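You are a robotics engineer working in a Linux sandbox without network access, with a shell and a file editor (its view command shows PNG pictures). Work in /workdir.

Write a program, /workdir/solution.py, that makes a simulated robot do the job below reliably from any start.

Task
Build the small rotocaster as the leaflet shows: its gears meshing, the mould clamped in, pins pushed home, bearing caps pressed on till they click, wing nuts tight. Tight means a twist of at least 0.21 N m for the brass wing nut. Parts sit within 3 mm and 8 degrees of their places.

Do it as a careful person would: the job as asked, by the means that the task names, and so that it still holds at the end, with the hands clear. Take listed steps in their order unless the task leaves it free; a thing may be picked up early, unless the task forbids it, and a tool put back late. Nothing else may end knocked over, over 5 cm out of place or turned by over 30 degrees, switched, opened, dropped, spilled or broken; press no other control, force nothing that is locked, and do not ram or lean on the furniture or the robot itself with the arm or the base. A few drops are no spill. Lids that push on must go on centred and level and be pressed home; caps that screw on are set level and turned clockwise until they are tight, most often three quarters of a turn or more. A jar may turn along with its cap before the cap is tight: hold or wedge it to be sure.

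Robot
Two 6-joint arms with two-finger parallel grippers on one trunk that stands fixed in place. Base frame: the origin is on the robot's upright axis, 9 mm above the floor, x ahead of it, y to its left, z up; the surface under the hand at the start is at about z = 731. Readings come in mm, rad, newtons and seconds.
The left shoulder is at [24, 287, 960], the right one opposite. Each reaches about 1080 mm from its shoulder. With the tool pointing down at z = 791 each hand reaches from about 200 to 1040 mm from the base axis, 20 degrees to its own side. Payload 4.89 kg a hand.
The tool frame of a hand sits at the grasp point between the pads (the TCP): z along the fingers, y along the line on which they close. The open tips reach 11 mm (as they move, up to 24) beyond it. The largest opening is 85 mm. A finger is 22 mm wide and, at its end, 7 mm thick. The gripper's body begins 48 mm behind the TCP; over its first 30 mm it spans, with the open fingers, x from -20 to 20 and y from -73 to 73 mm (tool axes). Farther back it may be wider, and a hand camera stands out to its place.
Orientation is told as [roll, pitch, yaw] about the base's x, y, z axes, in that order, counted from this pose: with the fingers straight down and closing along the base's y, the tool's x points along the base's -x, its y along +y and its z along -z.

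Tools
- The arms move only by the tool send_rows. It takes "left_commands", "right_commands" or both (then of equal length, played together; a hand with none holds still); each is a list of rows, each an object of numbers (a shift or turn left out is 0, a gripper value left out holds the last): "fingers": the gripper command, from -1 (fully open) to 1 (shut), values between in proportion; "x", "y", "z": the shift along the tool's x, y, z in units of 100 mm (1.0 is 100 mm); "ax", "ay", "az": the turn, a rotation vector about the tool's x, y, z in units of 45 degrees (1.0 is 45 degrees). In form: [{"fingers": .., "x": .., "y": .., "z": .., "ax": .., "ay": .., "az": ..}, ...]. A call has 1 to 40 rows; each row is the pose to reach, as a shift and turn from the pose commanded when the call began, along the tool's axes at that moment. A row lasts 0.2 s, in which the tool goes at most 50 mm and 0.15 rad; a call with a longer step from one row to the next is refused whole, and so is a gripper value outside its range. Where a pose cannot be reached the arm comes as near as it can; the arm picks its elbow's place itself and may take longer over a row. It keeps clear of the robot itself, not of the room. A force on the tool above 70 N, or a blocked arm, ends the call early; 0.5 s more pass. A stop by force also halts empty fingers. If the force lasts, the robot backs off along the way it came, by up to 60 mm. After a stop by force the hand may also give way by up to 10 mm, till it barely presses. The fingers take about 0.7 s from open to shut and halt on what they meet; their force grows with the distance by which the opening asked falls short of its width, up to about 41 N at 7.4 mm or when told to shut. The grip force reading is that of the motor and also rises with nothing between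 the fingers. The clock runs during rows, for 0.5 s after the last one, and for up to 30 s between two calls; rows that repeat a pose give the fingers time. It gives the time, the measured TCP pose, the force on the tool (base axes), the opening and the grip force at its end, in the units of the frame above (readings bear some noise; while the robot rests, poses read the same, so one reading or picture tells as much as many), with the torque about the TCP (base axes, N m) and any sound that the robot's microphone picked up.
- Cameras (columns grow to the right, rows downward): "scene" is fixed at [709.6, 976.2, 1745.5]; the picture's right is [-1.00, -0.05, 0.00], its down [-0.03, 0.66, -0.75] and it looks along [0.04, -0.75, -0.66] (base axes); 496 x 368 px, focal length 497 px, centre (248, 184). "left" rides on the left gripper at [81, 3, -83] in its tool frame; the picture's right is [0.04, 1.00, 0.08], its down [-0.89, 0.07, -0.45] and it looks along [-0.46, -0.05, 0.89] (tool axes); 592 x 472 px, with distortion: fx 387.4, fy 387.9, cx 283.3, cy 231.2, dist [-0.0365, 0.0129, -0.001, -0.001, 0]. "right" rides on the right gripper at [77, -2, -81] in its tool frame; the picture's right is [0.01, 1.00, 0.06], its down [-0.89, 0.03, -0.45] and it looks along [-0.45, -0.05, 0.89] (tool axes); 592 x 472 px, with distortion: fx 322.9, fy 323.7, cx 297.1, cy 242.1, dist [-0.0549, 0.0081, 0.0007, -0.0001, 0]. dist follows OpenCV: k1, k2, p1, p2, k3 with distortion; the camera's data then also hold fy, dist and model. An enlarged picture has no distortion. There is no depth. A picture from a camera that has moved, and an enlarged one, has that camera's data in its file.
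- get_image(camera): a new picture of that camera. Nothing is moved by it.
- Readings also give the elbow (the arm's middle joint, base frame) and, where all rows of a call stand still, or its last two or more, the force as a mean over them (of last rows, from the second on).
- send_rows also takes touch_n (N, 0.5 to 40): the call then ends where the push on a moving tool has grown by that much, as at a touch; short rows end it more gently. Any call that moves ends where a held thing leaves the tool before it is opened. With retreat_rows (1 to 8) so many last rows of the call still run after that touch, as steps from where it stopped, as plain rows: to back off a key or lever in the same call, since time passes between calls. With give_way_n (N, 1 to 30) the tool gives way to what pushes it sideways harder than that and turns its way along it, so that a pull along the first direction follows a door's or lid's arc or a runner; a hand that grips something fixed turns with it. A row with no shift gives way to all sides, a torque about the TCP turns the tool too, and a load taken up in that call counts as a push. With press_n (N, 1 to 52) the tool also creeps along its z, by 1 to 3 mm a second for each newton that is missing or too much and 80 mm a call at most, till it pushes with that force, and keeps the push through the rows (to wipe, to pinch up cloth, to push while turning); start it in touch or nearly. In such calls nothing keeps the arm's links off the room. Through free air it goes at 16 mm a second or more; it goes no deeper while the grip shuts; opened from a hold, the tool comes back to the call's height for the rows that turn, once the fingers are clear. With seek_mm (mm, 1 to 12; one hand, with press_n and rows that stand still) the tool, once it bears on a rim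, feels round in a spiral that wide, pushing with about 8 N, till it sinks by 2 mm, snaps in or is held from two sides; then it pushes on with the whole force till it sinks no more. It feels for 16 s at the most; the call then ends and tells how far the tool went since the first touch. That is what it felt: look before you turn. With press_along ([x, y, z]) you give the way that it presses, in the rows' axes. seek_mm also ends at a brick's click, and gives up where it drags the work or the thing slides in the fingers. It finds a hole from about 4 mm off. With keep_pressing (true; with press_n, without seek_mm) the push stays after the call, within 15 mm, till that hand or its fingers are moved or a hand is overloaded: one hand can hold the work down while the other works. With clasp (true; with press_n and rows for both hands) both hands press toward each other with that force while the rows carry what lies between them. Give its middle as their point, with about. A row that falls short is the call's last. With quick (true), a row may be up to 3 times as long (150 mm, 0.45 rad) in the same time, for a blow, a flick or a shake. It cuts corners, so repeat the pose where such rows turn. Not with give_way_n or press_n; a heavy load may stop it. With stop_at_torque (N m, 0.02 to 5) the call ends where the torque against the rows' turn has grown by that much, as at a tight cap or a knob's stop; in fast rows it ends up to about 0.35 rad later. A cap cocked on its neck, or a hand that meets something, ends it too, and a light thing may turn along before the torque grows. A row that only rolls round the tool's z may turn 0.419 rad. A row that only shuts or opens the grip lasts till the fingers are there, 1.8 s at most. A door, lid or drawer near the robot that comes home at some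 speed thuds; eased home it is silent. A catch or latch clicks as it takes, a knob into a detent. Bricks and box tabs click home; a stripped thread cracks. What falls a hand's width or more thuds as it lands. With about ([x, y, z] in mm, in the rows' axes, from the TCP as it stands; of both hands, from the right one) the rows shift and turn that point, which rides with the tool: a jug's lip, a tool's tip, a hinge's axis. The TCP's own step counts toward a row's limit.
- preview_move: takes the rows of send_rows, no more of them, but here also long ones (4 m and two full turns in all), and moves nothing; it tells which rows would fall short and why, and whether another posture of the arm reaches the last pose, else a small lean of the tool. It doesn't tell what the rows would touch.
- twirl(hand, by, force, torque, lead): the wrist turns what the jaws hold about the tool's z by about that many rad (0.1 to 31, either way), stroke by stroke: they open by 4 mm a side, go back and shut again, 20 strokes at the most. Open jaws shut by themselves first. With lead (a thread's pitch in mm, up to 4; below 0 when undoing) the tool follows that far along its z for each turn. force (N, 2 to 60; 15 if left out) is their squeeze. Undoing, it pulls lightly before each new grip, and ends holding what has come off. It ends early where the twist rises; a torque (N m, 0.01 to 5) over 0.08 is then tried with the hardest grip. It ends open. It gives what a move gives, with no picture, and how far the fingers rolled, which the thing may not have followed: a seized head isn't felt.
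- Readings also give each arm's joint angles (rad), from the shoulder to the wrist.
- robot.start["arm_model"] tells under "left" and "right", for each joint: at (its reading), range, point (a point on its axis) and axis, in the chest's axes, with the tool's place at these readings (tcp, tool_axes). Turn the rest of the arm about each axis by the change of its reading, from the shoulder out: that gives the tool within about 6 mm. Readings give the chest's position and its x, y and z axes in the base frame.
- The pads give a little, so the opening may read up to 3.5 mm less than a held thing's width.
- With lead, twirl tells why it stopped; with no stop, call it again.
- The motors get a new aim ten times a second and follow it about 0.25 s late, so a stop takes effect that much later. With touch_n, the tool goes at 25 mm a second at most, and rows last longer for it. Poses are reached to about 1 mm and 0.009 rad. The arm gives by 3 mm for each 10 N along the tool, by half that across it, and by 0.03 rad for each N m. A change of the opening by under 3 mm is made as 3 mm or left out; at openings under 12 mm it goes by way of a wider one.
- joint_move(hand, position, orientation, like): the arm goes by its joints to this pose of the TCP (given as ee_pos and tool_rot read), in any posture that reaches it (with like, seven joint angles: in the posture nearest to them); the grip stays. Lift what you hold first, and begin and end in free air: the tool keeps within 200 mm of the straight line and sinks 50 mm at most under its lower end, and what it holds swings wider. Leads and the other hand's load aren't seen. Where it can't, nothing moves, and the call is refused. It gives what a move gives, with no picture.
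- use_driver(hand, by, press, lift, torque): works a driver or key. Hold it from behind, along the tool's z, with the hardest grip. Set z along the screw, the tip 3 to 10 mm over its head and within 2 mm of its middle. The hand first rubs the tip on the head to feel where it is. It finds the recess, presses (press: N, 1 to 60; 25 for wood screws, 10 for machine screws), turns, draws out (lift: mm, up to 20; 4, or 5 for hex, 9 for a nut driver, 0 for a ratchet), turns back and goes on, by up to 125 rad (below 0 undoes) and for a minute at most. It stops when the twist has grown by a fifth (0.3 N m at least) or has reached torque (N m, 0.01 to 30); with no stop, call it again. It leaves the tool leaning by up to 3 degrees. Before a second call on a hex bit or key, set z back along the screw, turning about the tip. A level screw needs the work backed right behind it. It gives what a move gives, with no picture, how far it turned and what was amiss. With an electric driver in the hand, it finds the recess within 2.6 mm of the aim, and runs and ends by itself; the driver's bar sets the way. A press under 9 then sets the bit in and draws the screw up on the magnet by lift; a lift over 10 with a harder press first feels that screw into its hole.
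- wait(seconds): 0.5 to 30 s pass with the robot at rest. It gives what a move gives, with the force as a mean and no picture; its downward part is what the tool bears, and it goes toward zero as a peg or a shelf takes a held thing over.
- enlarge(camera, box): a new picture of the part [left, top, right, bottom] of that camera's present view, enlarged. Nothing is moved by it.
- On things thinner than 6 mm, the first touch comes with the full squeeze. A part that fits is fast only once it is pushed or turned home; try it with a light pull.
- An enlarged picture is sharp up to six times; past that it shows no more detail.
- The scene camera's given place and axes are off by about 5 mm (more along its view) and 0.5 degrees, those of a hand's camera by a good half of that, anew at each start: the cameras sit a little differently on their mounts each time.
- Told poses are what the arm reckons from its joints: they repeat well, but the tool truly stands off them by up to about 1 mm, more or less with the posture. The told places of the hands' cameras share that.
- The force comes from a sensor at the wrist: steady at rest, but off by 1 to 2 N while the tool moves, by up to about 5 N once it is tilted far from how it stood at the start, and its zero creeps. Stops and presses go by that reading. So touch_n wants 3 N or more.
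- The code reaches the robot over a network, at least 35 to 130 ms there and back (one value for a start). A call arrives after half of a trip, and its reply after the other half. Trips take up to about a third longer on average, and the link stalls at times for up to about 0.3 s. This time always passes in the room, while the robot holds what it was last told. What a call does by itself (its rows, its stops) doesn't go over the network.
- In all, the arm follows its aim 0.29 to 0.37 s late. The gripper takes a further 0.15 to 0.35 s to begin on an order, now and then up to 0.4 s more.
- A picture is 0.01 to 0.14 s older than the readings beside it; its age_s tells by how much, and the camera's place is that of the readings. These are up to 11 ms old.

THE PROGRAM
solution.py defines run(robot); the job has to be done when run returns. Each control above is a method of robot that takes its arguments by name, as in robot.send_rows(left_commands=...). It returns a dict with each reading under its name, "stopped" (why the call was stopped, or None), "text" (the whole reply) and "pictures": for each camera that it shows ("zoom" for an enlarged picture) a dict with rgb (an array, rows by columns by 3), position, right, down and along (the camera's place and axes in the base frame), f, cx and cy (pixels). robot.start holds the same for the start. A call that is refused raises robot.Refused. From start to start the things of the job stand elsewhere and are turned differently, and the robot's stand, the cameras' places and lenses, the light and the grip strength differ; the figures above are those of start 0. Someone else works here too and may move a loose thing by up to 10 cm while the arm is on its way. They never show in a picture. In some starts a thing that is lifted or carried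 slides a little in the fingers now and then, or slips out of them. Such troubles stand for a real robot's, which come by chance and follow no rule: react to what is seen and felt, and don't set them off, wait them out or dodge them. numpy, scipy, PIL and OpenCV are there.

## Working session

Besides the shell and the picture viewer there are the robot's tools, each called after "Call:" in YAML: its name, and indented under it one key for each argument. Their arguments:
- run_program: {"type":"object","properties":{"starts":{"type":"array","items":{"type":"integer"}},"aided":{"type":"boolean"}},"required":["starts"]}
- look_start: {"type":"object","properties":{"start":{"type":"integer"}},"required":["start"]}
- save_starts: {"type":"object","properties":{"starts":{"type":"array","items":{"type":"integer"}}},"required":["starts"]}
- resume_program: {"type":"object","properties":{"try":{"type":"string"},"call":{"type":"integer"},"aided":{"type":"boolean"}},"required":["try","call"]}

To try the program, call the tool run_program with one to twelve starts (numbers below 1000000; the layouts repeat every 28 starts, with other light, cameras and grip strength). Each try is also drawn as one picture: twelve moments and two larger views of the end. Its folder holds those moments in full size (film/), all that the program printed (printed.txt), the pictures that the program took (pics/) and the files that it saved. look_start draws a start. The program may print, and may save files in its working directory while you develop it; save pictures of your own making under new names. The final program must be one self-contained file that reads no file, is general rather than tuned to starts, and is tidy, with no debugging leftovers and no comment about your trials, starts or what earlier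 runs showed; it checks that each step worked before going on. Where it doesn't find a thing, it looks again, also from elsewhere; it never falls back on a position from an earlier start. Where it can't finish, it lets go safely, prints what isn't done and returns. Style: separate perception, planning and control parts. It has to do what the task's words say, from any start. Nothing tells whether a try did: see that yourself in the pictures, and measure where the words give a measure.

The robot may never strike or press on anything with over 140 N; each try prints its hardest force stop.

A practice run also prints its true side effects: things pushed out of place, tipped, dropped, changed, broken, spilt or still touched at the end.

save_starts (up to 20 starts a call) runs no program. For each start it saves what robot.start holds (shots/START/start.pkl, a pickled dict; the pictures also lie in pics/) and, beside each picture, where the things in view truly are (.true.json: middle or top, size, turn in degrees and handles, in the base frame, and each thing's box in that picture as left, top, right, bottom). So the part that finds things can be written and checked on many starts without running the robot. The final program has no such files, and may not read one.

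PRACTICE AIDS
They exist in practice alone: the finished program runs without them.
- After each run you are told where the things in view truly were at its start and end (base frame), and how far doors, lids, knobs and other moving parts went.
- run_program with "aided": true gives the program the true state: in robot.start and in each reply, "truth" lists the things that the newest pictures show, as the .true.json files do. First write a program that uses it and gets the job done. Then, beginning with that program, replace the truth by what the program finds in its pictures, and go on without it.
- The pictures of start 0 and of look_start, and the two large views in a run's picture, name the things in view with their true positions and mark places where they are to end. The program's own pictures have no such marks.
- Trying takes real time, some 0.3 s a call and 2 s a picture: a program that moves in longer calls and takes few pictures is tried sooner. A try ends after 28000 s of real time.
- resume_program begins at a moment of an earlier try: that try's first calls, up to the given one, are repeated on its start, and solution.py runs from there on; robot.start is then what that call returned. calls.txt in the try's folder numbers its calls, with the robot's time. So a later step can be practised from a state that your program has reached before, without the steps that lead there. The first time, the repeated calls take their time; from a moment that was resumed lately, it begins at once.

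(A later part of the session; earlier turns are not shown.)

View /workdir/tmp/a.png

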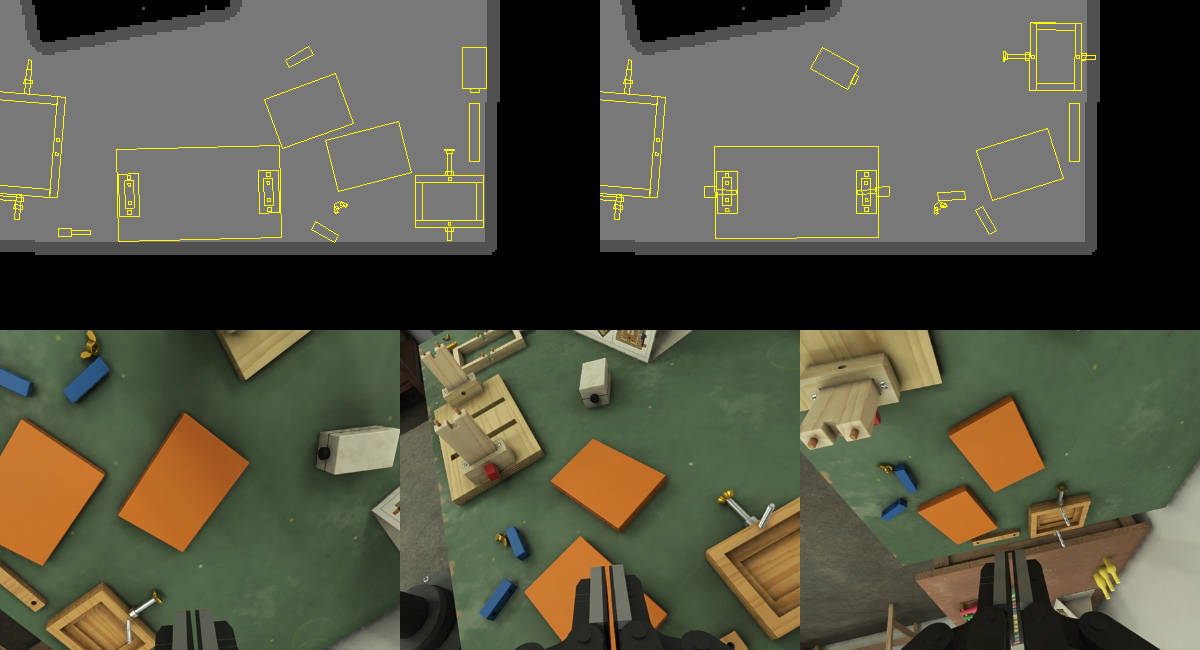

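```bash
cd /workdir; wc -l src/*; cat src/80*
```

```text
    19 src/00_head.py
   301 src/10_geometry.py
   253 src/20_kit.py
    93 src/30_body.py
   234 src/40_views.py
   331 src/45_search.py
   144 src/46_strays.py
   249 src/48_world.py
   161 src/50_planning.py
   433 src/55_grasps.py
   140 src/57_steps.py
   209 src/60_control.py
   111 src/65_looking.py
   346 src/70_skills.py
   123 src/80_job.py
  3147 total
# ======================================================================================================================
# The job
# ======================================================================================================================

MOST_SETBACKS_IN_A_ROW, MOST_STEPS = 10, 120


class Job:
    """Works through the leaflet, each time doing the first thing that is left to do."""

    def __init__(self, robot):
        self.rig = Rig(robot)
        self.arms = self.rig.arms
        self.world = self.fitter = None
        self.tight_nuts = []
        self.centrings = 0
        self.is_checked = False

    def look_over(self):
        self.world = World([arm.camera for arm in self.arms], survey(self.rig))
        self.fitter = Fitter(self.arms, self.world)
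        try:
            for name in self.world.missing():
                self.fitter.search_all_over(name)
        finally:
            self.world.site = choose_site(self.world, self.arms)

    def advance(self, seat):
        """Does the next thing toward filling the seat."""
        world, fitter = self.world, self.fitter
        self.is_checked = False
        if not world.loose(seat.name):
            if not fitter.search_all_over(seat.name):
                raise Setback(f"the {seat.name} wasn't found")
        elif not (transfer := next_transfer(world, self.arms, seat)):
            world.site = world.site if world.built else choose_site(world, self.arms)
            raise Setback(f"there is no way to get the {seat.name} to its seat")
        elif transfer.part is world.base:
            if not any(map(fitter.search_all_over, world.missing())):
                fitter.slide(transfer)
        elif transfer.is_pressed:
            fitter.wipe(transfer)
        elif not transfer.seat:
            fitter.move_aside(transfer)
        elif world.entered_host(transfer.part):
            fitter.finish(transfer)
        else:
            fitter.fit_in(transfer)

    def tighten(self, seat):
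        if not (transfer := transfer_to_seat(self.world, self.arms, self.world.built[seat], seat)):
            raise Setback("a wing nut can't be reached")
        self.fitter.turn_tight(transfer)
        self.tight_nuts.append(transfer.part)

    def check(self):
        """Looks the machine over. Where the work has shifted the frames along their axle, they are set back."""
        world = self.world
        self.fitter.inspect()
        self.is_checked = True
        if len(world.built) < len(SEATS) or self.centrings > 2:
            return
        frame = world.built[AXLE_SEAT]
        way = -AXLE_SEAT.offset(frame, world.base)[0] * world.base.pose[:3, 0]
        trace("frames off", way)
        if norm(way) > 1 and (transfer := level_transfer(world, self.arms, frame, shifted(frame.pose, way), room=1)):
            self.is_checked, self.centrings = False, self.centrings + 1
            self.fitter.ease_over(transfer, way)

    def left_to_do(self):
        """The steps that are left, as (what it is, how it is done). Both nuts are run down, then tightened."""
        if not self.world:
            return [("find the parts and build the machine", self.look_over)]
        steps = []
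        for seat in SEATS:
            if seat is SEATS[-1]:
                steps += [("tighten a wing nut", partial(self.tighten, nut)) for nut in reversed(SEATS)
                          if nut.name == "wing nut" and self.world.built.get(nut) not in self.tight_nuts]
            if seat not in self.world.built:
                steps.append((f"fit the {seat.name}", partial(self.advance, seat)))
        return steps + [("check the machine", self.check)] * (not self.is_checked)

    def work(self):
        setbacks = 0
        for _ in range(MOST_STEPS):
            trace("checkpoint", self)
            count = len(self.left_to_do())
            try:
                if self.world:
                    self.fitter.free_hands()
                    if setbacks % 4 == 3:
                        self.world.forget_strays()
                    self.fitter.keep_track()
                if not self.left_to_do():
                    return
                self.left_to_do()[0][1]()
                setbacks *= len(self.left_to_do()) == count
            except Setback as setback:
                trace("setback", setback)
                setbacks += 1
                if setbacks > MOST_SETBACKS_IN_A_ROW:
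                    raise
            for arm in self.arms:
                arm.whim = DICE.normal(0, 0.3 * min(setbacks // 2, 2), (3, 3))
        raise Setback("the work got no further")

    def withdraw(self):
        """Sets down what the hands hold and takes them away from the work."""
        if self.fitter:
            self.fitter.free_hands()
            for arm in 2 * self.arms:
                self.fitter.park(arm)


def run(robot):
    job = Job(robot)
    for step in (job.work, job.withdraw):
        try:
            step()
        except Setback as setback:
            print(f"Stopped: {setback}.")
    left = [what for what, _ in job.left_to_do()]
    print(f"Not done: {', '.join(left)}." if left else "The rotocaster is built.")
```

```bash
cd /workdir; cat src/57*
```

```text
# ======================================================================================================================
# Planning: the order of the transfers, and the machine's site
# ======================================================================================================================

def parts_in(world, room):
    return sorted((part for part in world.loose() if part.boxes.gap(room, 2) < 0), key=lambda part: -part.shape.radius)


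def parts_in_the_way(world):
    """The parts that the base would come too near to on its way to the site, and nearer than it is."""
    swept, taken = swept_room(world.base, world.site), working_room(world.base, with_hands=False)
    return [part for part in parts_in(world, swept) if part.boxes.gap(swept, 2) < part.boxes.gap(taken, 2) - 1.5]


def lanes_to_edge(world, board):
    """Yields ways to draw a flat board till its top juts over the table's edge: (cost, first stop, room, blockers).

    A level hand reaches the edge only between the shoulders. From elsewhere the board is then drawn along the edge.
    """
    edge, fixed = world.table.edge, world.obstacles(world.loose(), with_table=False)
    (x, y, z), foot = apply(inverse(edge), board.centre), -board.pose[:3, 2] @ edge[:3, :3]
    spin = -np.arctan2(foot[1], foot[0]) * Z
    for aside, bend in itertools.product(range(-600, 601, 30), (0, 0.4, 1)):
        goal = nudged(board.pose, np.r_[edge[:3, :3] @ (18 - x, aside, 0), spin], board.centre)
        stop = nudged(board.pose, np.r_[aside * edge[:3, 1], bend * spin], board.centre) if bend * aside else goal
        frames = [*poses_on_the_way(board.pose, stop), *poses_on_the_way(stop, goal), goal]
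        lane = [board.at(frame).boxes.grown(min(4 * count, 12)) for count, frame in enumerate(frames)]
        beyond = max(0, abs(goal[1, 3]) - 380)
        if (beyond <= 180 * (x > 60) and Boxes.join(lane).gap(fixed, 1) > (-2 if z < 20 else -14)
                and world.table.room_at(apply(edge, np.array([[120, y + aside, 0]]))) > 100):
            blockers = [part for part in parts_in(world, Boxes.join(lane)) if part is not board]
            cost = len(lane) / 8 + 2 * (beyond > 0) + sum(1 + (part.shape.radius / 70) ** 2 for part in blockers)
            yield cost, stop, lane, blockers


def transfers_to_edge(world, arms, board):
    """Yields transfers that get a board that lies flat on toward the table's edge, where its faces can be gripped."""
    top = np.r_[board.centre[:2], board.boxes.reach(Z)]
    edges = (board.pose[:3, :3] * (board.shape.high - board.shape.low)).T[1:] * (1, 1, 0)
    points = [top + shares @ edges for shares in itertools.product((0, 0.3, -0.3), repeat=2)]
    for _, stop, lane, blockers in sorted(lanes_to_edge(world, board), key=lambda entry: entry[0])[:8]:
        world.lane = lane
        transfer = (next(filter(None, (transfer_aside(world, arms, part) for part in blockers)), None) if blockers
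                    else pressed_transfer(world, arms, board, stop, points, 75, room=2.5))
        world.lane = []
        yield transfer


def freeing_transfers(world, arms, parts, seat=None):
    """Yields transfers that take one of the parts to a free spot, or else one of their neighbours."""
    yield from (transfer_aside(world, arms, part, seat) for part in parts)
    yield from (transfer_over(world, arms, part) for part in parts if not part.is_upright)
    for board in (part for part in parts if part.name == "rest" and abs(part.pose[2, 0]) > 0.9):
        yield from transfers_to_edge(world, arms, board)
    for other in sorted(world.loose(), key=lambda other: other.shape.radius):
        if other not in parts and any(other.boxes.gap(part.boxes) < 15 for part in parts):
            yield transfer_aside(world, arms, other)
    yield from (transfer_over(world, arms, part) for part in parts if part.is_upright)
    for part in parts:
        yield from raking_transfers(world, arms, part)


def tidying_transfers(world, arms, seat):
    """Yields transfers for the parts that are in the way of the work, or would get out of reach."""
    stranded = (part for part in world.loose() if part.name != seat.name and not stays_in_reach(world, arms, part))
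    for part in itertools.chain(parts_in(world, working_room(world.base)), stranded):
        if world.moved.count(part.name) < 3 * part.kind.count and not world.entered_host(part):
            yield transfer_aside(world, arms, part) or not part.is_upright and transfer_over(world, arms, part)
            if part.boxes.gap(world.base.boxes) < 8:
                yield from freeing_transfers(world, arms, [part])


def transfers_for(world, arms, seat):
    """Yields transfers that get the work on toward filling a seat, the best first; None for each that is impossible."""
    way_to_site = 0 if world.built else norm(world.base.corners - world.base.at(world.site).corners).max()
    if way_to_site > 25:
        if blockers := parts_in_the_way(world):
            yield from freeing_transfers(world, arms, blockers)
        else:
            yield level_transfer(world, arms, world.base, world.site)
        if way_to_site > 70:
            return
    world.site = world.base.pose
    started = [part for part in world.loose(seat.name) if seat.guides(part, world.host(seat))]
    parts = started or [part for part in world.loose(seat.name) if not world.entered_host(part)]
    direct = min(filter(None, (transfer_to_seat(world, arms, part, seat) for part in parts)),
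                 key=lambda transfer: transfer.cost, default=None)
    yield from (transfer for transfer in tidying_transfers(world, arms, seat)
                if not (transfer and direct and transfer.part is direct.part))
    yield direct
    if not started:
        yield from freeing_transfers(world, arms, parts, seat)


def next_transfer(world, arms, seat):
    return next(filter(None, transfers_for(world, arms, seat)), None)


def rehearse(world, arms, site):
    """Goes through the job in the mind, with the base drawn to a site, and tells what it costs."""
    world, cost = copy.deepcopy(world), 0
    world.site = site
    for seat in SEATS:
        while seat not in world.built and world.loose(seat.name) and world.host(seat):
            transfer = next_transfer(world, arms, seat)
            if not transfer or len(world.moved) > 20 or transfer.seat and seat.backing and not bracing(world, transfer):
                return 1000 * (len(SEATS) - len(world.built))
            transfer.part.pose = transfer.put.frame
            cost += transfer.cost ** 2 / 8
            if transfer.seat:
                world.built[seat] = transfer.part
            elif transfer.part is not world.base:
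                world.moved.append(transfer.part.name)
                cost += 1 + (transfer.part.shape.radius / 60) ** 2
    return cost


def likely_sites(world, arms):
    """Poses for the base, the crank's end to the left, as (rough cost, unease of the arms there, pose)."""
    studs, ends = world.scale * np.array([[(0, 47, 230), (0, -47, 230)], [(185, -40, 185), (-200, 0, 150)]])
    for x, y, yaw in itertools.product(range(660, 881, 20), range(-250, 251, 25), range(70, 111, 5)):
        site = pose((x, y, world.floor), turn(yaw * DEG * Z))
        slack = min(*(max(arm.model.slack(tool_down(stud)) for arm in arms) for stud in apply(site, studs)),
                    *(arm.model.slack(tool_down(end)) + 15 for arm, end in zip(arms, apply(site, ends))))
        if slack > 25 and world.table.room_at(world.base.at(site).corners) > 20:
            unease = max(0, 90 - slack) / 25 + ((y + 40) / 120) ** 2 + ((yaw - 90) / 20) ** 2
            blockers = parts_in(world, Boxes.join([swept_room(world.base, site), working_room(world.base.at(site))]))
            yield unease + sum(0.6 + (part.shape.radius / 70) ** 2 for part in blockers), unease, site


def choose_site(world, arms):
    """Rehearses the job for some unlike sites, and gives the one at which it goes best."""
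    tried = []
    for _, unease, site in sorted(likely_sites(world, arms), key=lambda entry: entry[0]):
        if all(norm(world.base.at(site).corners - world.base.at(other).corners).max() > 50 for _, other in tried):
            tried.append((2 * unease + rehearse(world, arms, site), site))
            trace("site", site[:2, 3], np.arctan2(site[1, 0], site[0, 0]) / DEG, unease, tried[-1][0])
        if len(tried) > 12 or sum(cost < 1000 for cost, _ in tried) > 2:
            break
    return min(tried, key=lambda entry: entry[0], default=(0, world.base.pose))[1]
```

```bash
cd /workdir; cat src/55*
```

```text
# ======================================================================================================================
# Planning: grasps, and places to set parts down
# ======================================================================================================================

APPROACH, LIFT = 55.0, 30.0
TIP_ROOM = 1.3
BRACING_WIDTH = 32


@dataclass
class Grasps:
    """Ways to hold a part: the tool's poses in its frame, the widths held and how poor each is.

    With a skew, the hand comes turned about the upright. The closing fingers turn a narrow part into line, and hold a
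    wide one between their edges.
    """
    frames: np.ndarray
    widths: np.ndarray
    costs: np.ndarray
    points: np.ndarray
    skews: np.ndarray

    def __getitem__(self, index):
        return Grasps(self.frames[index], self.widths[index], self.costs[index], self.points[index], self.skews[index])

    @property
    def skewed_widths(self):
        return self.widths / np.cos(self.skews) + 22 * np.abs(np.tan(self.skews))

    def tools(self, frame, skewed=False):
        tools = frame @ self.frames
        if skewed:
            pivots, spins = apply(frame, self.points), turns(self.skews[..., None] * Z)
            tools[..., :3, 3] -= pivots
            tools[..., :3, :] = spins @ tools[..., :3, :]
            tools[..., :3, 3] += pivots
        return tools

    def lowest(self, frame):
        """The height of the gripper's lowest point for each grasp on a part at the frame."""
        tools = self.tools(frame)
        heights = tools[:, 2, 3].copy()
        for width in np.unique(self.widths):
            corners = gripper_boxes(round(width)).corners.reshape(-1, 3)
            heights[self.widths == width] += (tools[self.widths == width, 2, :3] @ corners.T).min(1)
        return heights


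@lru_cache(maxsize=None)
def all_grasps(name, scale, skews, offsets):
    pinches = {}
    for pinch, same in itertools.product(KIT[name].pinches, Part(name, scale, np.eye(4)).same_poses(np.eye(4))):
        point, axis = apply(same, np.multiply(pinch.point, scale)), same[:3, :3] @ pinch.axis
        pinches[tuple(np.r_[point, np.abs(axis)].round(1))] = replace(pinch, point=point, axis=axis)
    rows = []
    for pinch, side, angle in itertools.product(pinches.values(), SIDES, range(0, 360, 10)):
        closing = side * pinch.axis
        pointing = turn(angle * DEG * closing) @ frame_along(closing)[:, 0]
        axes = np.stack([cross(closing, pointing), closing, pointing], 1)
        depths, width = [depth for depth in (11, 8, 6, 4, 2, 0, -2.5) if depth >= pinch.depth], pinch.width * scale
        for depth, skew, offset in itertools.product(depths, skews, offsets):
            rows.append((pose(pinch.point + axes @ (offset, 0, depth - tip_reach(width)), axes), width,
                         pinch.cost + (11 - depth + abs(offset)) / 6 + (9 + width / 6) * abs(skew),
                         pinch.point, skew))
    return Grasps(*map(np.array, zip(*rows)))


def grasps_of(part, skews=(0.0,), offsets=(0,)):
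    return all_grasps(part.name, round(part.scale, 4), skews, offsets)


@dataclass
class Station:
    """A grasp at work in one place: the part's pose, the tool's, the opening for coming and going, and its cost."""
    frame: np.ndarray
    tool: np.ndarray
    opening: float
    cost: float


@dataclass
class Transfer:
    """How an arm takes a part and where it puts it: into a seat, or else aside. It may be pressed on, not gripped."""
    arm: object
    part: Part
    grasp: Grasps
    pick: Station
    put: Station
    seat: Seat = None
    is_pressed: bool = False

    @property
    def cost(self):
        return self.grasp.costs + self.pick.cost + self.put.cost


@dataclass
class Place:
    """A pose at which an arm is to take or leave a part, which leaves or comes by the lead.

    The hand needs so much room there, may lean and roll so far, and hold widths in a range. A lasting place must
    still be within reach once the whole machine stands. A part that is drawn there passes other poses first.
    """
    world: World
    arm: object
    part: Part
    frame: np.ndarray
    lead: np.ndarray
    is_pick: bool = False
    is_lasting: bool = False
    room: float = 2.5
    lean: float = 1.61
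    roll: float = np.pi
    widths: tuple = (0, WIDEST)
    passes: tuple = ()

    @cached_property
    def obstacles(self):
        to_come = [working_room(self.world.base.at(self.world.site), with_hands=False)] * self.is_lasting
        return Boxes.join([self.world.obstacles([self.part], with_table=False), *to_come])

    def costs(self, grasps):
        """What each grasp costs here, by the arm's reach and the table alone."""
        model, tools = self.arm.model, grasps.tools(self.frame, self.is_pick)
        led = tools.copy()
        led[:, :3, 3] += self.lead
        tips = inverse(self.world.table.edge) @ backed_off(tools, -tip_reach(10))
        off_table = self.world.works_at_edge & (tips[:, 0, 3] < -10) & (tips[:, 0, 2] > 0.9)
        sound = ((off_table | (grasps.lowest(self.frame) > self.world.floor + TIP_ROOM)) & (model.slack(led) > 0)
                 & (model.slack(backed_off(tools, APPROACH)) > 0) & (-tools[:, 2, 2] > np.cos(self.lean) - 1e-3)
                 & (model.roll(tools) < self.roll) & (grasps.widths == np.clip(grasps.widths, *self.widths)))
        for frame in self.passes:
            sound &= model.slack(grasps.tools(frame)) > 0
        return np.where(sound, strain(model, tools) + self.arm.dislike(tools), np.inf)

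    def station(self, grasp, cost):
        """The grasp at work here, or None where there is no room for it."""
        tool, own = grasp.tools(self.frame, self.is_pick), self.part.at(self.frame).boxes
        if gripper_boxes(round(grasp.widths + 3)).moved(grasp.frames).gap(self.part.shape.boxes, 2) < 0.5:
            return None
        if gripper_boxes(round(grasp.widths)).moved(tool).gap(self.obstacles, 2) < 0.3:
            return None
        is_skewed = self.is_pick and grasp.skews != 0
        if is_skewed and self.part.at(tool @ inverse(grasp.frames)).boxes.gap(self.obstacles, 6) < 5:
            return None
        if any(self.arm.body(frame @ grasp.frames, grasp.widths).gap(self.obstacles, 12) < 4 * self.room
               for frame in self.passes):
            return None
        for spare in (18, 11, 6, 4):
            opening = spare + (grasp.skewed_widths if is_skewed else grasp.widths)
            if opening > WIDEST or gripper_boxes(round(opening)).moved(tool).gap(own, 3) < 1.5:
                continue
            if all(self.arm.body(at, opening).gap(self.obstacles, 5) > self.room for at in (
                    tool, backed_off(tool, APPROACH / 2), backed_off(tool, APPROACH), shifted(tool, self.lead))):
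                return Station(self.frame, tool, opening, cost)
        return None

    def best(self, grasps, most):
        """The cheapest grasps that have room here, one for each way of pointing, with their stations."""
        costs, chosen = self.costs(grasps), {}
        for k in np.argsort(costs + grasps.costs)[:min(np.isfinite(costs).sum(), 1500)]:
            key = tuple(np.r_[grasps.frames[k, :3, 1:3].ravel(), grasps.skews[k]].round(2))
            if len(chosen) < most and key not in chosen and (station := self.station(grasps[k], costs[k])):
                chosen[key] = k, station
        return grasps[[k for k, _ in chosen.values()]], [station for _, station in chosen.values()]


def pick_place(world, arm, part, is_lasting=False):
    return Place(world, arm, part, part.pose, LIFT * Z, is_pick=True, is_lasting=is_lasting)


def standing_grasps(part, skews=(0.0,)):
    """The grasps with which the part can stand upright on the table."""
    grasps = grasps_of(part, skews)
    return grasps[grasps.lowest(laid_down(part, np.eye(3), np.zeros(3)).pose) > TIP_ROOM]


def stays_in_reach(world, arms, part):
    """Whether the part can still be taken once the whole machine stands."""
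    return any(pick_place(world, arm, part, is_lasting=True).best(grasps_of(part), 1)[1] for arm in arms)


def seat_places(world, arm, part, seat):
    host = world.host(seat)
    if seat.backing and seat.direction(host)[1] * arm.model.side > 0:
        return []
    lead = -seat.direction(host) * (seat.depth + 20)
    limits = {"lean": 0.05, "roll": -1.8, "widths": (10, 20)} if seat.name == "wing nut" else {"lean": 1.0}
    return [Place(world, arm, part, frame, lead, room=1.2, **limits) for frame in seat.poses(part, host)]


def cheapest_transfer(pairs, grasps, seat=None, limit=7.5, tries=1000):
    """The cheapest transfer among pairs of places to pick from and to put at, or None."""
    part = pairs[0][0].part
    costs = np.array([(pick.costs(grasps), put.costs(grasps)) for pick, put in pairs])
    totals = costs.sum(1) + grasps.costs
    for index in np.argsort(totals, axis=None)[:min((totals < limit).sum(), tries)]:
        pair, k = np.unravel_index(index, totals.shape)
        pick = pairs[pair][0].station(grasps[k], costs[pair, 0, k])
        put = pick and pairs[pair][1].station(grasps[k], costs[pair, 1, k])
        if put:
            return Transfer(pairs[pair][0].arm, part, grasps[k], pick, put, seat)
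    return None


def transfer_to_seat(world, arms, part, seat):
    pairs = [(pick_place(world, arm, part), put) for arm in arms for put in seat_places(world, arm, part, seat)]
    return cheapest_transfer(pairs, grasps_of(part), seat)


def poses_on_the_way(start, goal):
    shares = np.linspace(0, 1, int(norm(difference(goal, start) * np.repeat([1, 100], 3)) / 25) + 1)
    return [between(start, goal, share) for share in shares[1:]]


def level_transfer(world, arms, part, frame, grasps=None, room=2.5):
    """A transfer in which the part isn't lifted. It is held where it has furthest to go, as the rest may lag behind."""
    pairs = [(Place(world, arm, part, part.pose, Z, room=room),
              Place(world, arm, part, frame, Z, room=room, passes=poses_on_the_way(part.pose, frame))) for arm in arms]
    grasps = grasps or grasps_of(part)
    ways = norm(apply(frame, grasps.points) - apply(part.pose, grasps.points))
    return cheapest_transfer(pairs, replace(grasps, costs=grasps.costs + (ways.max() - ways) / 40))


def pressed_transfer(world, arms, part, frame, points, width, room):
    """A transfer in which the finger tips, so far apart, bear down on one of some points and take a part along."""
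    rows = []
    for point, pitch, yaw in itertools.product(points, (0, 0.4, -0.4, 0.8, -0.8), range(0, 360, 20)):
        tool = tool_down(point + 3 * Z, 0, pitch, yaw * DEG)
        tool = tool @ pose((11 * np.sign(tool[2, 0].round(3)), 0, -tip_reach(width)))
        cost = 3.5 * norm(point - np.mean(points, 0)) / part.shape.radius
        rows.append((inverse(part.pose) @ tool, width, cost, part.shape.centre, 0.0))
    transfer = level_transfer(world, arms, part, frame, Grasps(*map(np.array, zip(*rows))), room)
    return transfer and replace(transfer, pick=replace(transfer.pick, opening=width), is_pressed=True)


def raking_transfers(world, arms, part):
    """Yields transfers that push or draw a low part out from where the fingers can't get round it.

    There is some chance in their order, so that a new try goes another way.
    """
    obstacles, options = world.obstacles([part], with_table=False), []
    top, bottom = (np.r_[part.centre[:2], side * part.boxes.reach(side * Z)] for side in SIDES)
    for distance, angle in itertools.product((40, 80, 150), range(0, 360, 15)):
        ahead, aside, _ = turn(angle * DEG * Z) @ world.base.pose[:3, :3].T
        frames = [shifted(part.pose, step * ahead) for step in range(0, distance + 1, 10)]
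        gaps = [part.at(frame).boxes.gap(obstacles, 30) for frame in frames]
        rim = world.table.room_at(part.at(frames[-1]).corners)
        if min(gaps) > min(gaps[0], 0) - 1.5 and top[2] < world.floor + 60 and rim > 20:
            behind = bottom - (part.boxes.reach(-ahead) + bottom @ ahead + 14) * ahead
            cost = frames[-1][0, 3] / 20 + distance / 10 - gaps[-1] + 1000 / rim
            options += [(DICE.normal(cost + extra, 3), frames[-1], [point + mm * aside for mm in (0, 6, -6)])
                        for point, extra in ((behind, 0), (top, 5))]
    for _, frame, points in sorted(options, key=lambda option: option[0])[:60]:
        yield pressed_transfer(world, arms, part, frame, points, 2, room=1)


def has_room(world, arm, tool):
    """Whether the arm can take a pose without touching anything but its load."""
    return arm.model.slack(tool) > 0 and arm.body(tool).gap(world.obstacles([arm.held]), 2) > -0.5


def way_from_under(world, arm):
    """The shortest shift along the table after which the held part can be lifted without catching on anything."""
    obstacles = world.obstacles([arm.held], with_table=False)
    load = Boxes.join([arm.held.boxes, gripper_boxes(round(arm.width)).moved(arm.tool)])
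    enough = min(load.gap(obstacles, 1), -1) - 1

    def room(way):
        steps = np.r_[np.linspace(0, way, 8), np.linspace(way, way + LIFT * Z, 8)]
        return min(enough, *(load.moved(pose(step)).gap(obstacles, 1) for step in steps))

    ways = [0 * X] + [distance * turn(angle * DEG * Z)[0] for distance in (15, 35, 60) for angle in range(0, 360, 20)]
    return ways[0] if room(ways[0]) == enough else max(ways, key=room)


def touching_station(world, arm, points, outward, attitudes, busy):
    """The best station at which the arm's finger tips come from a side to one of some points, or None.

    The arm keeps out of the room in which the other one is busy.
    """
    obstacles, stations = Boxes.join([world.obstacles([arm.other.held]), *busy]), []
    for point, attitude in itertools.product(points, attitudes):
        corners = gripper_boxes(BRACING_WIDTH).corners.reshape(-1, 3) @ attitude.T
        tool = pose(point - corners[corners @ outward < (corners @ outward).min() + 0.1].mean(0), attitude)
        if all(arm.model.slack(at) > 0 and arm.body(at, BRACING_WIDTH).gap(obstacles, 5) > 2.5
               for at in (shifted(tool, back * outward) for back in (4.5, 15, LIFT))):
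            stations.append(Station(world.base.pose, tool, BRACING_WIDTH, strain(arm.model, tool)))
    return min(stations, key=lambda station: station.cost, default=None)


def bracing(world, transfer):
    """The station at which the other arm's finger tips stand right behind the seat's backing, or None."""
    arm, way, attitudes = transfer.arm, transfer.seat.direction(world.host(transfer.seat)), []
    for lean, skew, side in itertools.product(range(20, 61, 10), (0, 10, -10, 20, -20), SIDES):
        across = turn(skew * DEG * way) @ unit(cross(Z, way))
        pointing = turn(lean * DEG * across) @ cross(across, way)
        attitudes.append(np.stack([side * cross(across, pointing), side * across, pointing], 1))
    backing = apply(world.base.pose, np.multiply(transfer.seat.backing, world.scale))
    return touching_station(world, arm.other, [backing], way, attitudes, [arm.body(transfer.put.tool)])


def holding_down(world, transfer):
    """The station at which the other arm's finger tips bear on a corner of the base while a nut is turned, or None."""
    arm = transfer.arm
    bodies = [arm.body(transfer.pick.tool @ pose(rotation=turn(angle * DEG * Z))) for angle in range(0, 360, 20)]
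    corners = apply(world.base.pose, world.scale * np.array([(-140 * arm.model.side, 78 * s, 20) for s in SIDES]))
    attitudes = [tool_down(0 * X, 0, pitch * DEG, yaw * DEG)[:3, :3]
                 for pitch in (20, 35, 50, -20, -35, -50) for yaw in range(0, 360, 20)]
    return touching_station(world, arm.other, corners, Z, attitudes, [body.grown(25) for body in bodies])


def free_spots(world, part, toward, attitude=np.eye(3), is_lasting=True):
    """Yields lists of poses at which the part can stand apart from all else, those near a point first.

    Tight spots come last. One that needn't last may lie in the room for the work, for a small part on the base.
    """
    others = Boxes.join([world.obstacles([part], with_table=False), *world.lane])
    kept_free = Boxes.join([swept_room(world.base, world.site), working_room(world.base.at(world.site))])
    places = np.array([(x, y, world.floor) for x in range(560, 1070, 25) for y in range(-900, 901, 25)])
    crowded = world.table.covered(world.besides(part), 30)
    places = places[~crowded[tuple(world.table.grid.index(places).T)] & (world.table.room_at(places[:, None]) > 40)]
    places = [(place, others) for place in sorted(places, key=lambda place: norm(place[:2] - toward[:2]))]
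    if not is_lasting and part.shape.radius < 40:
        places.insert(0, (apply(world.base.pose, 20 * world.scale * Z), world.obstacles([part, world.base], False)))
    margins = np.array([25 if attitude[2, 2] > 0.95 else 80, 28 if part.shape.radius < 110 else 15])
    for (rim, apart), (position, others) in itertools.product((margins, margins / 2), places):
        spots = [laid_down(part, turn(yaw * DEG * Z) @ attitude, position) for yaw in range(0, 360, 30)]
        spots = [spot.pose for spot in spots if world.table.room_at(spot.corners) > rim
                 and (not is_lasting or spot.boxes.gap(kept_free) > 12) and spot.boxes.gap(others) > apart]
        if spots:
            yield spots


def resting_attitude(part, grip, width):
    """The attitude nearest to upright in which a part can be let down on the table with a grip."""
    for tilt, same in itertools.product(np.linspace(0, np.pi, 37), part.same_poses(np.eye(4))):
        closing, pointing = (same @ grip)[:3, 1:3].T
        attitude = turn(tilt * unit(cross(pointing, -Z) + 1e-3 * closing)) @ same[:3, :3]
        tool = laid_down(part, attitude, np.zeros(3)).pose @ grip
        if tool[2, 2] < -0.4 and gripper_boxes(round(width)).moved(tool).reach(-Z) < 7:
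            break
    return attitude


def disorder(part, attitude):
    """How far from upright a part is in an attitude, and above all once it has fallen from there onto a face."""
    ups = np.array([frame[2, :3] for frame in part.same_poses(pose(rotation=attitude))])
    up = ups[ups[:, 2].argmax()]
    fallen = unit((unit(up / (part.shape.high - part.shape.low))) ** 5)
    return np.arccos(np.clip([up[2], fallen[2]], -1, 1)) @ (0.3, 0.7)


def resting_station(world, arm, part, grip, width):
    """A station at which the arm can let the part down as nearly upright as the grip allows, or None.

    The part may sink onto a finger and trail after the hand, so it needs room on that side too.
    """
    obstacles, opening = world.obstacles([part], with_table=False), min(WIDEST, width + 12)
    attitude, toward = resting_attitude(part, grip, width), np.r_[720, part.centre[1]]
    for spots in itertools.islice(free_spots(world, part, toward, attitude), 150):
        frame = min(spots, key=lambda spot: strain(arm.model, spot @ grip))
        tool = frame @ grip
        tool = shifted(tool, max(0, world.floor + TIP_ROOM + arm.body(tool, opening).reach(-Z),
                                 world.floor + TIP_ROOM + arm.body(tool, width).reach(-Z)) * Z)
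        trailed = part.at(shifted(frame, -APPROACH * tool[:3, 2] * (1, 1, 0)))
        if trailed.boxes.gap(obstacles) > 12 and all(
                arm.model.slack(at) > 10 and arm.body(at, opening).gap(obstacles, 6) > 5
                for at in (tool, shifted(tool, LIFT * Z), backed_off(tool, APPROACH))):
            return Station(frame, tool, opening, 0)
    return None


def transfer_over(world, arms, part):
    """A transfer that turns a fallen part as far toward upright as one grip can, and leaves the rest to its weight."""
    options = []
    for arm in arms:
        grasps, stations = pick_place(world, arm, part).best(grasps_of(part, offsets=(0, 8, -8)), 40)
        for k, station in enumerate(stations):
            tilt = disorder(part, resting_attitude(part, grasps.frames[k], grasps.widths[k]))
            options.append((station.cost + grasps.costs[k] + 8 * tilt, arm, grasps[k], station))
    for _, arm, grasp, station in sorted(options, key=lambda option: option[0])[:5]:
        if put := resting_station(world, arm, part, grasp.frames, grasp.widths):
            return Transfer(arm, part, grasp, station, put)
    return None


def transfer_aside(world, arms, part, seat=None):
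    """A transfer to a free spot on the table: one from which the part can go to the seat, or else a handy one."""
    def choices(places, grasps, most):
        return [entry for place in places if (entry := (place.arm, *place.best(grasps, most)))[2]]

    def cheapest(entries, spot):
        options = []
        for arm, grasps, stations in entries:
            place = Place(world, arm, part, spot, LIFT * Z, is_lasting=not seat, room=4)
            options += [(cost + grasps.costs[k] + stations[k].cost, place, grasps[k], stations[k], cost)
                        for k, cost in enumerate(place.costs(grasps)) if cost < np.inf]
        for _, place, grasp, station, cost in sorted(options, key=lambda option: option[0])[:6]:
            if there := place.station(grasp, cost):
                return Transfer(place.arm, part, grasp, station, there)
        return None

    part.pose = max(part.same_poses(part.pose), key=lambda frame: frame[2, 2].round(1))
    plain, starts = standing_grasps(part), [pick_place(world, arm, part) for arm in arms]
    picks = choices(starts, plain, 60) or choices(starts, standing_grasps(part, (-0.25, 0.25, -0.5, 0.5)), 60)
    sequels = seat and choices([place for arm in arms for place in seat_places(world, arm, part, seat)], plain, 20)
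    if not picks or seat and not sequels:
        return None
    best, least = None, np.inf
    toward = np.r_[700, 0] if seat else np.r_[min(part.centre[0], 750), part.centre[1]]
    for count, spots in enumerate(free_spots(world, part, toward, is_lasting=not seat)):
        for spot in spots:
            first = cheapest(picks, spot)
            second = first and first.cost < least and (cheapest(sequels, spot) if seat else first.put)
            if second and first.cost + second.cost + count / 20 < least:
                best, least = first, first.cost + second.cost + count / 20
        if least < 4 + count / 3:
            break
    return best


def working_room(base, with_hands=True):
    """The room that the machine takes up, with that of the hands at work on its ends."""
    solids = [box(356, 206, (0, 250)), box(356, 256, (90, 250))]
    if with_hands:
        solids += [box(440, 90, (26, 70)), box(520, 60, (26, 70)), box(540, 110, (70, 110)), box(590, 190, (110, 250))]
    boxes = Boxes.of(solids)
    return replace(boxes, centres=boxes.centres * base.scale, halves=boxes.halves * base.scale).moved(base.pose)


def swept_room(base, site):
    return Boxes.join([working_room(base.at(between(base.pose, site, share)), False) for share in np.linspace(0, 1, 5)])
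```

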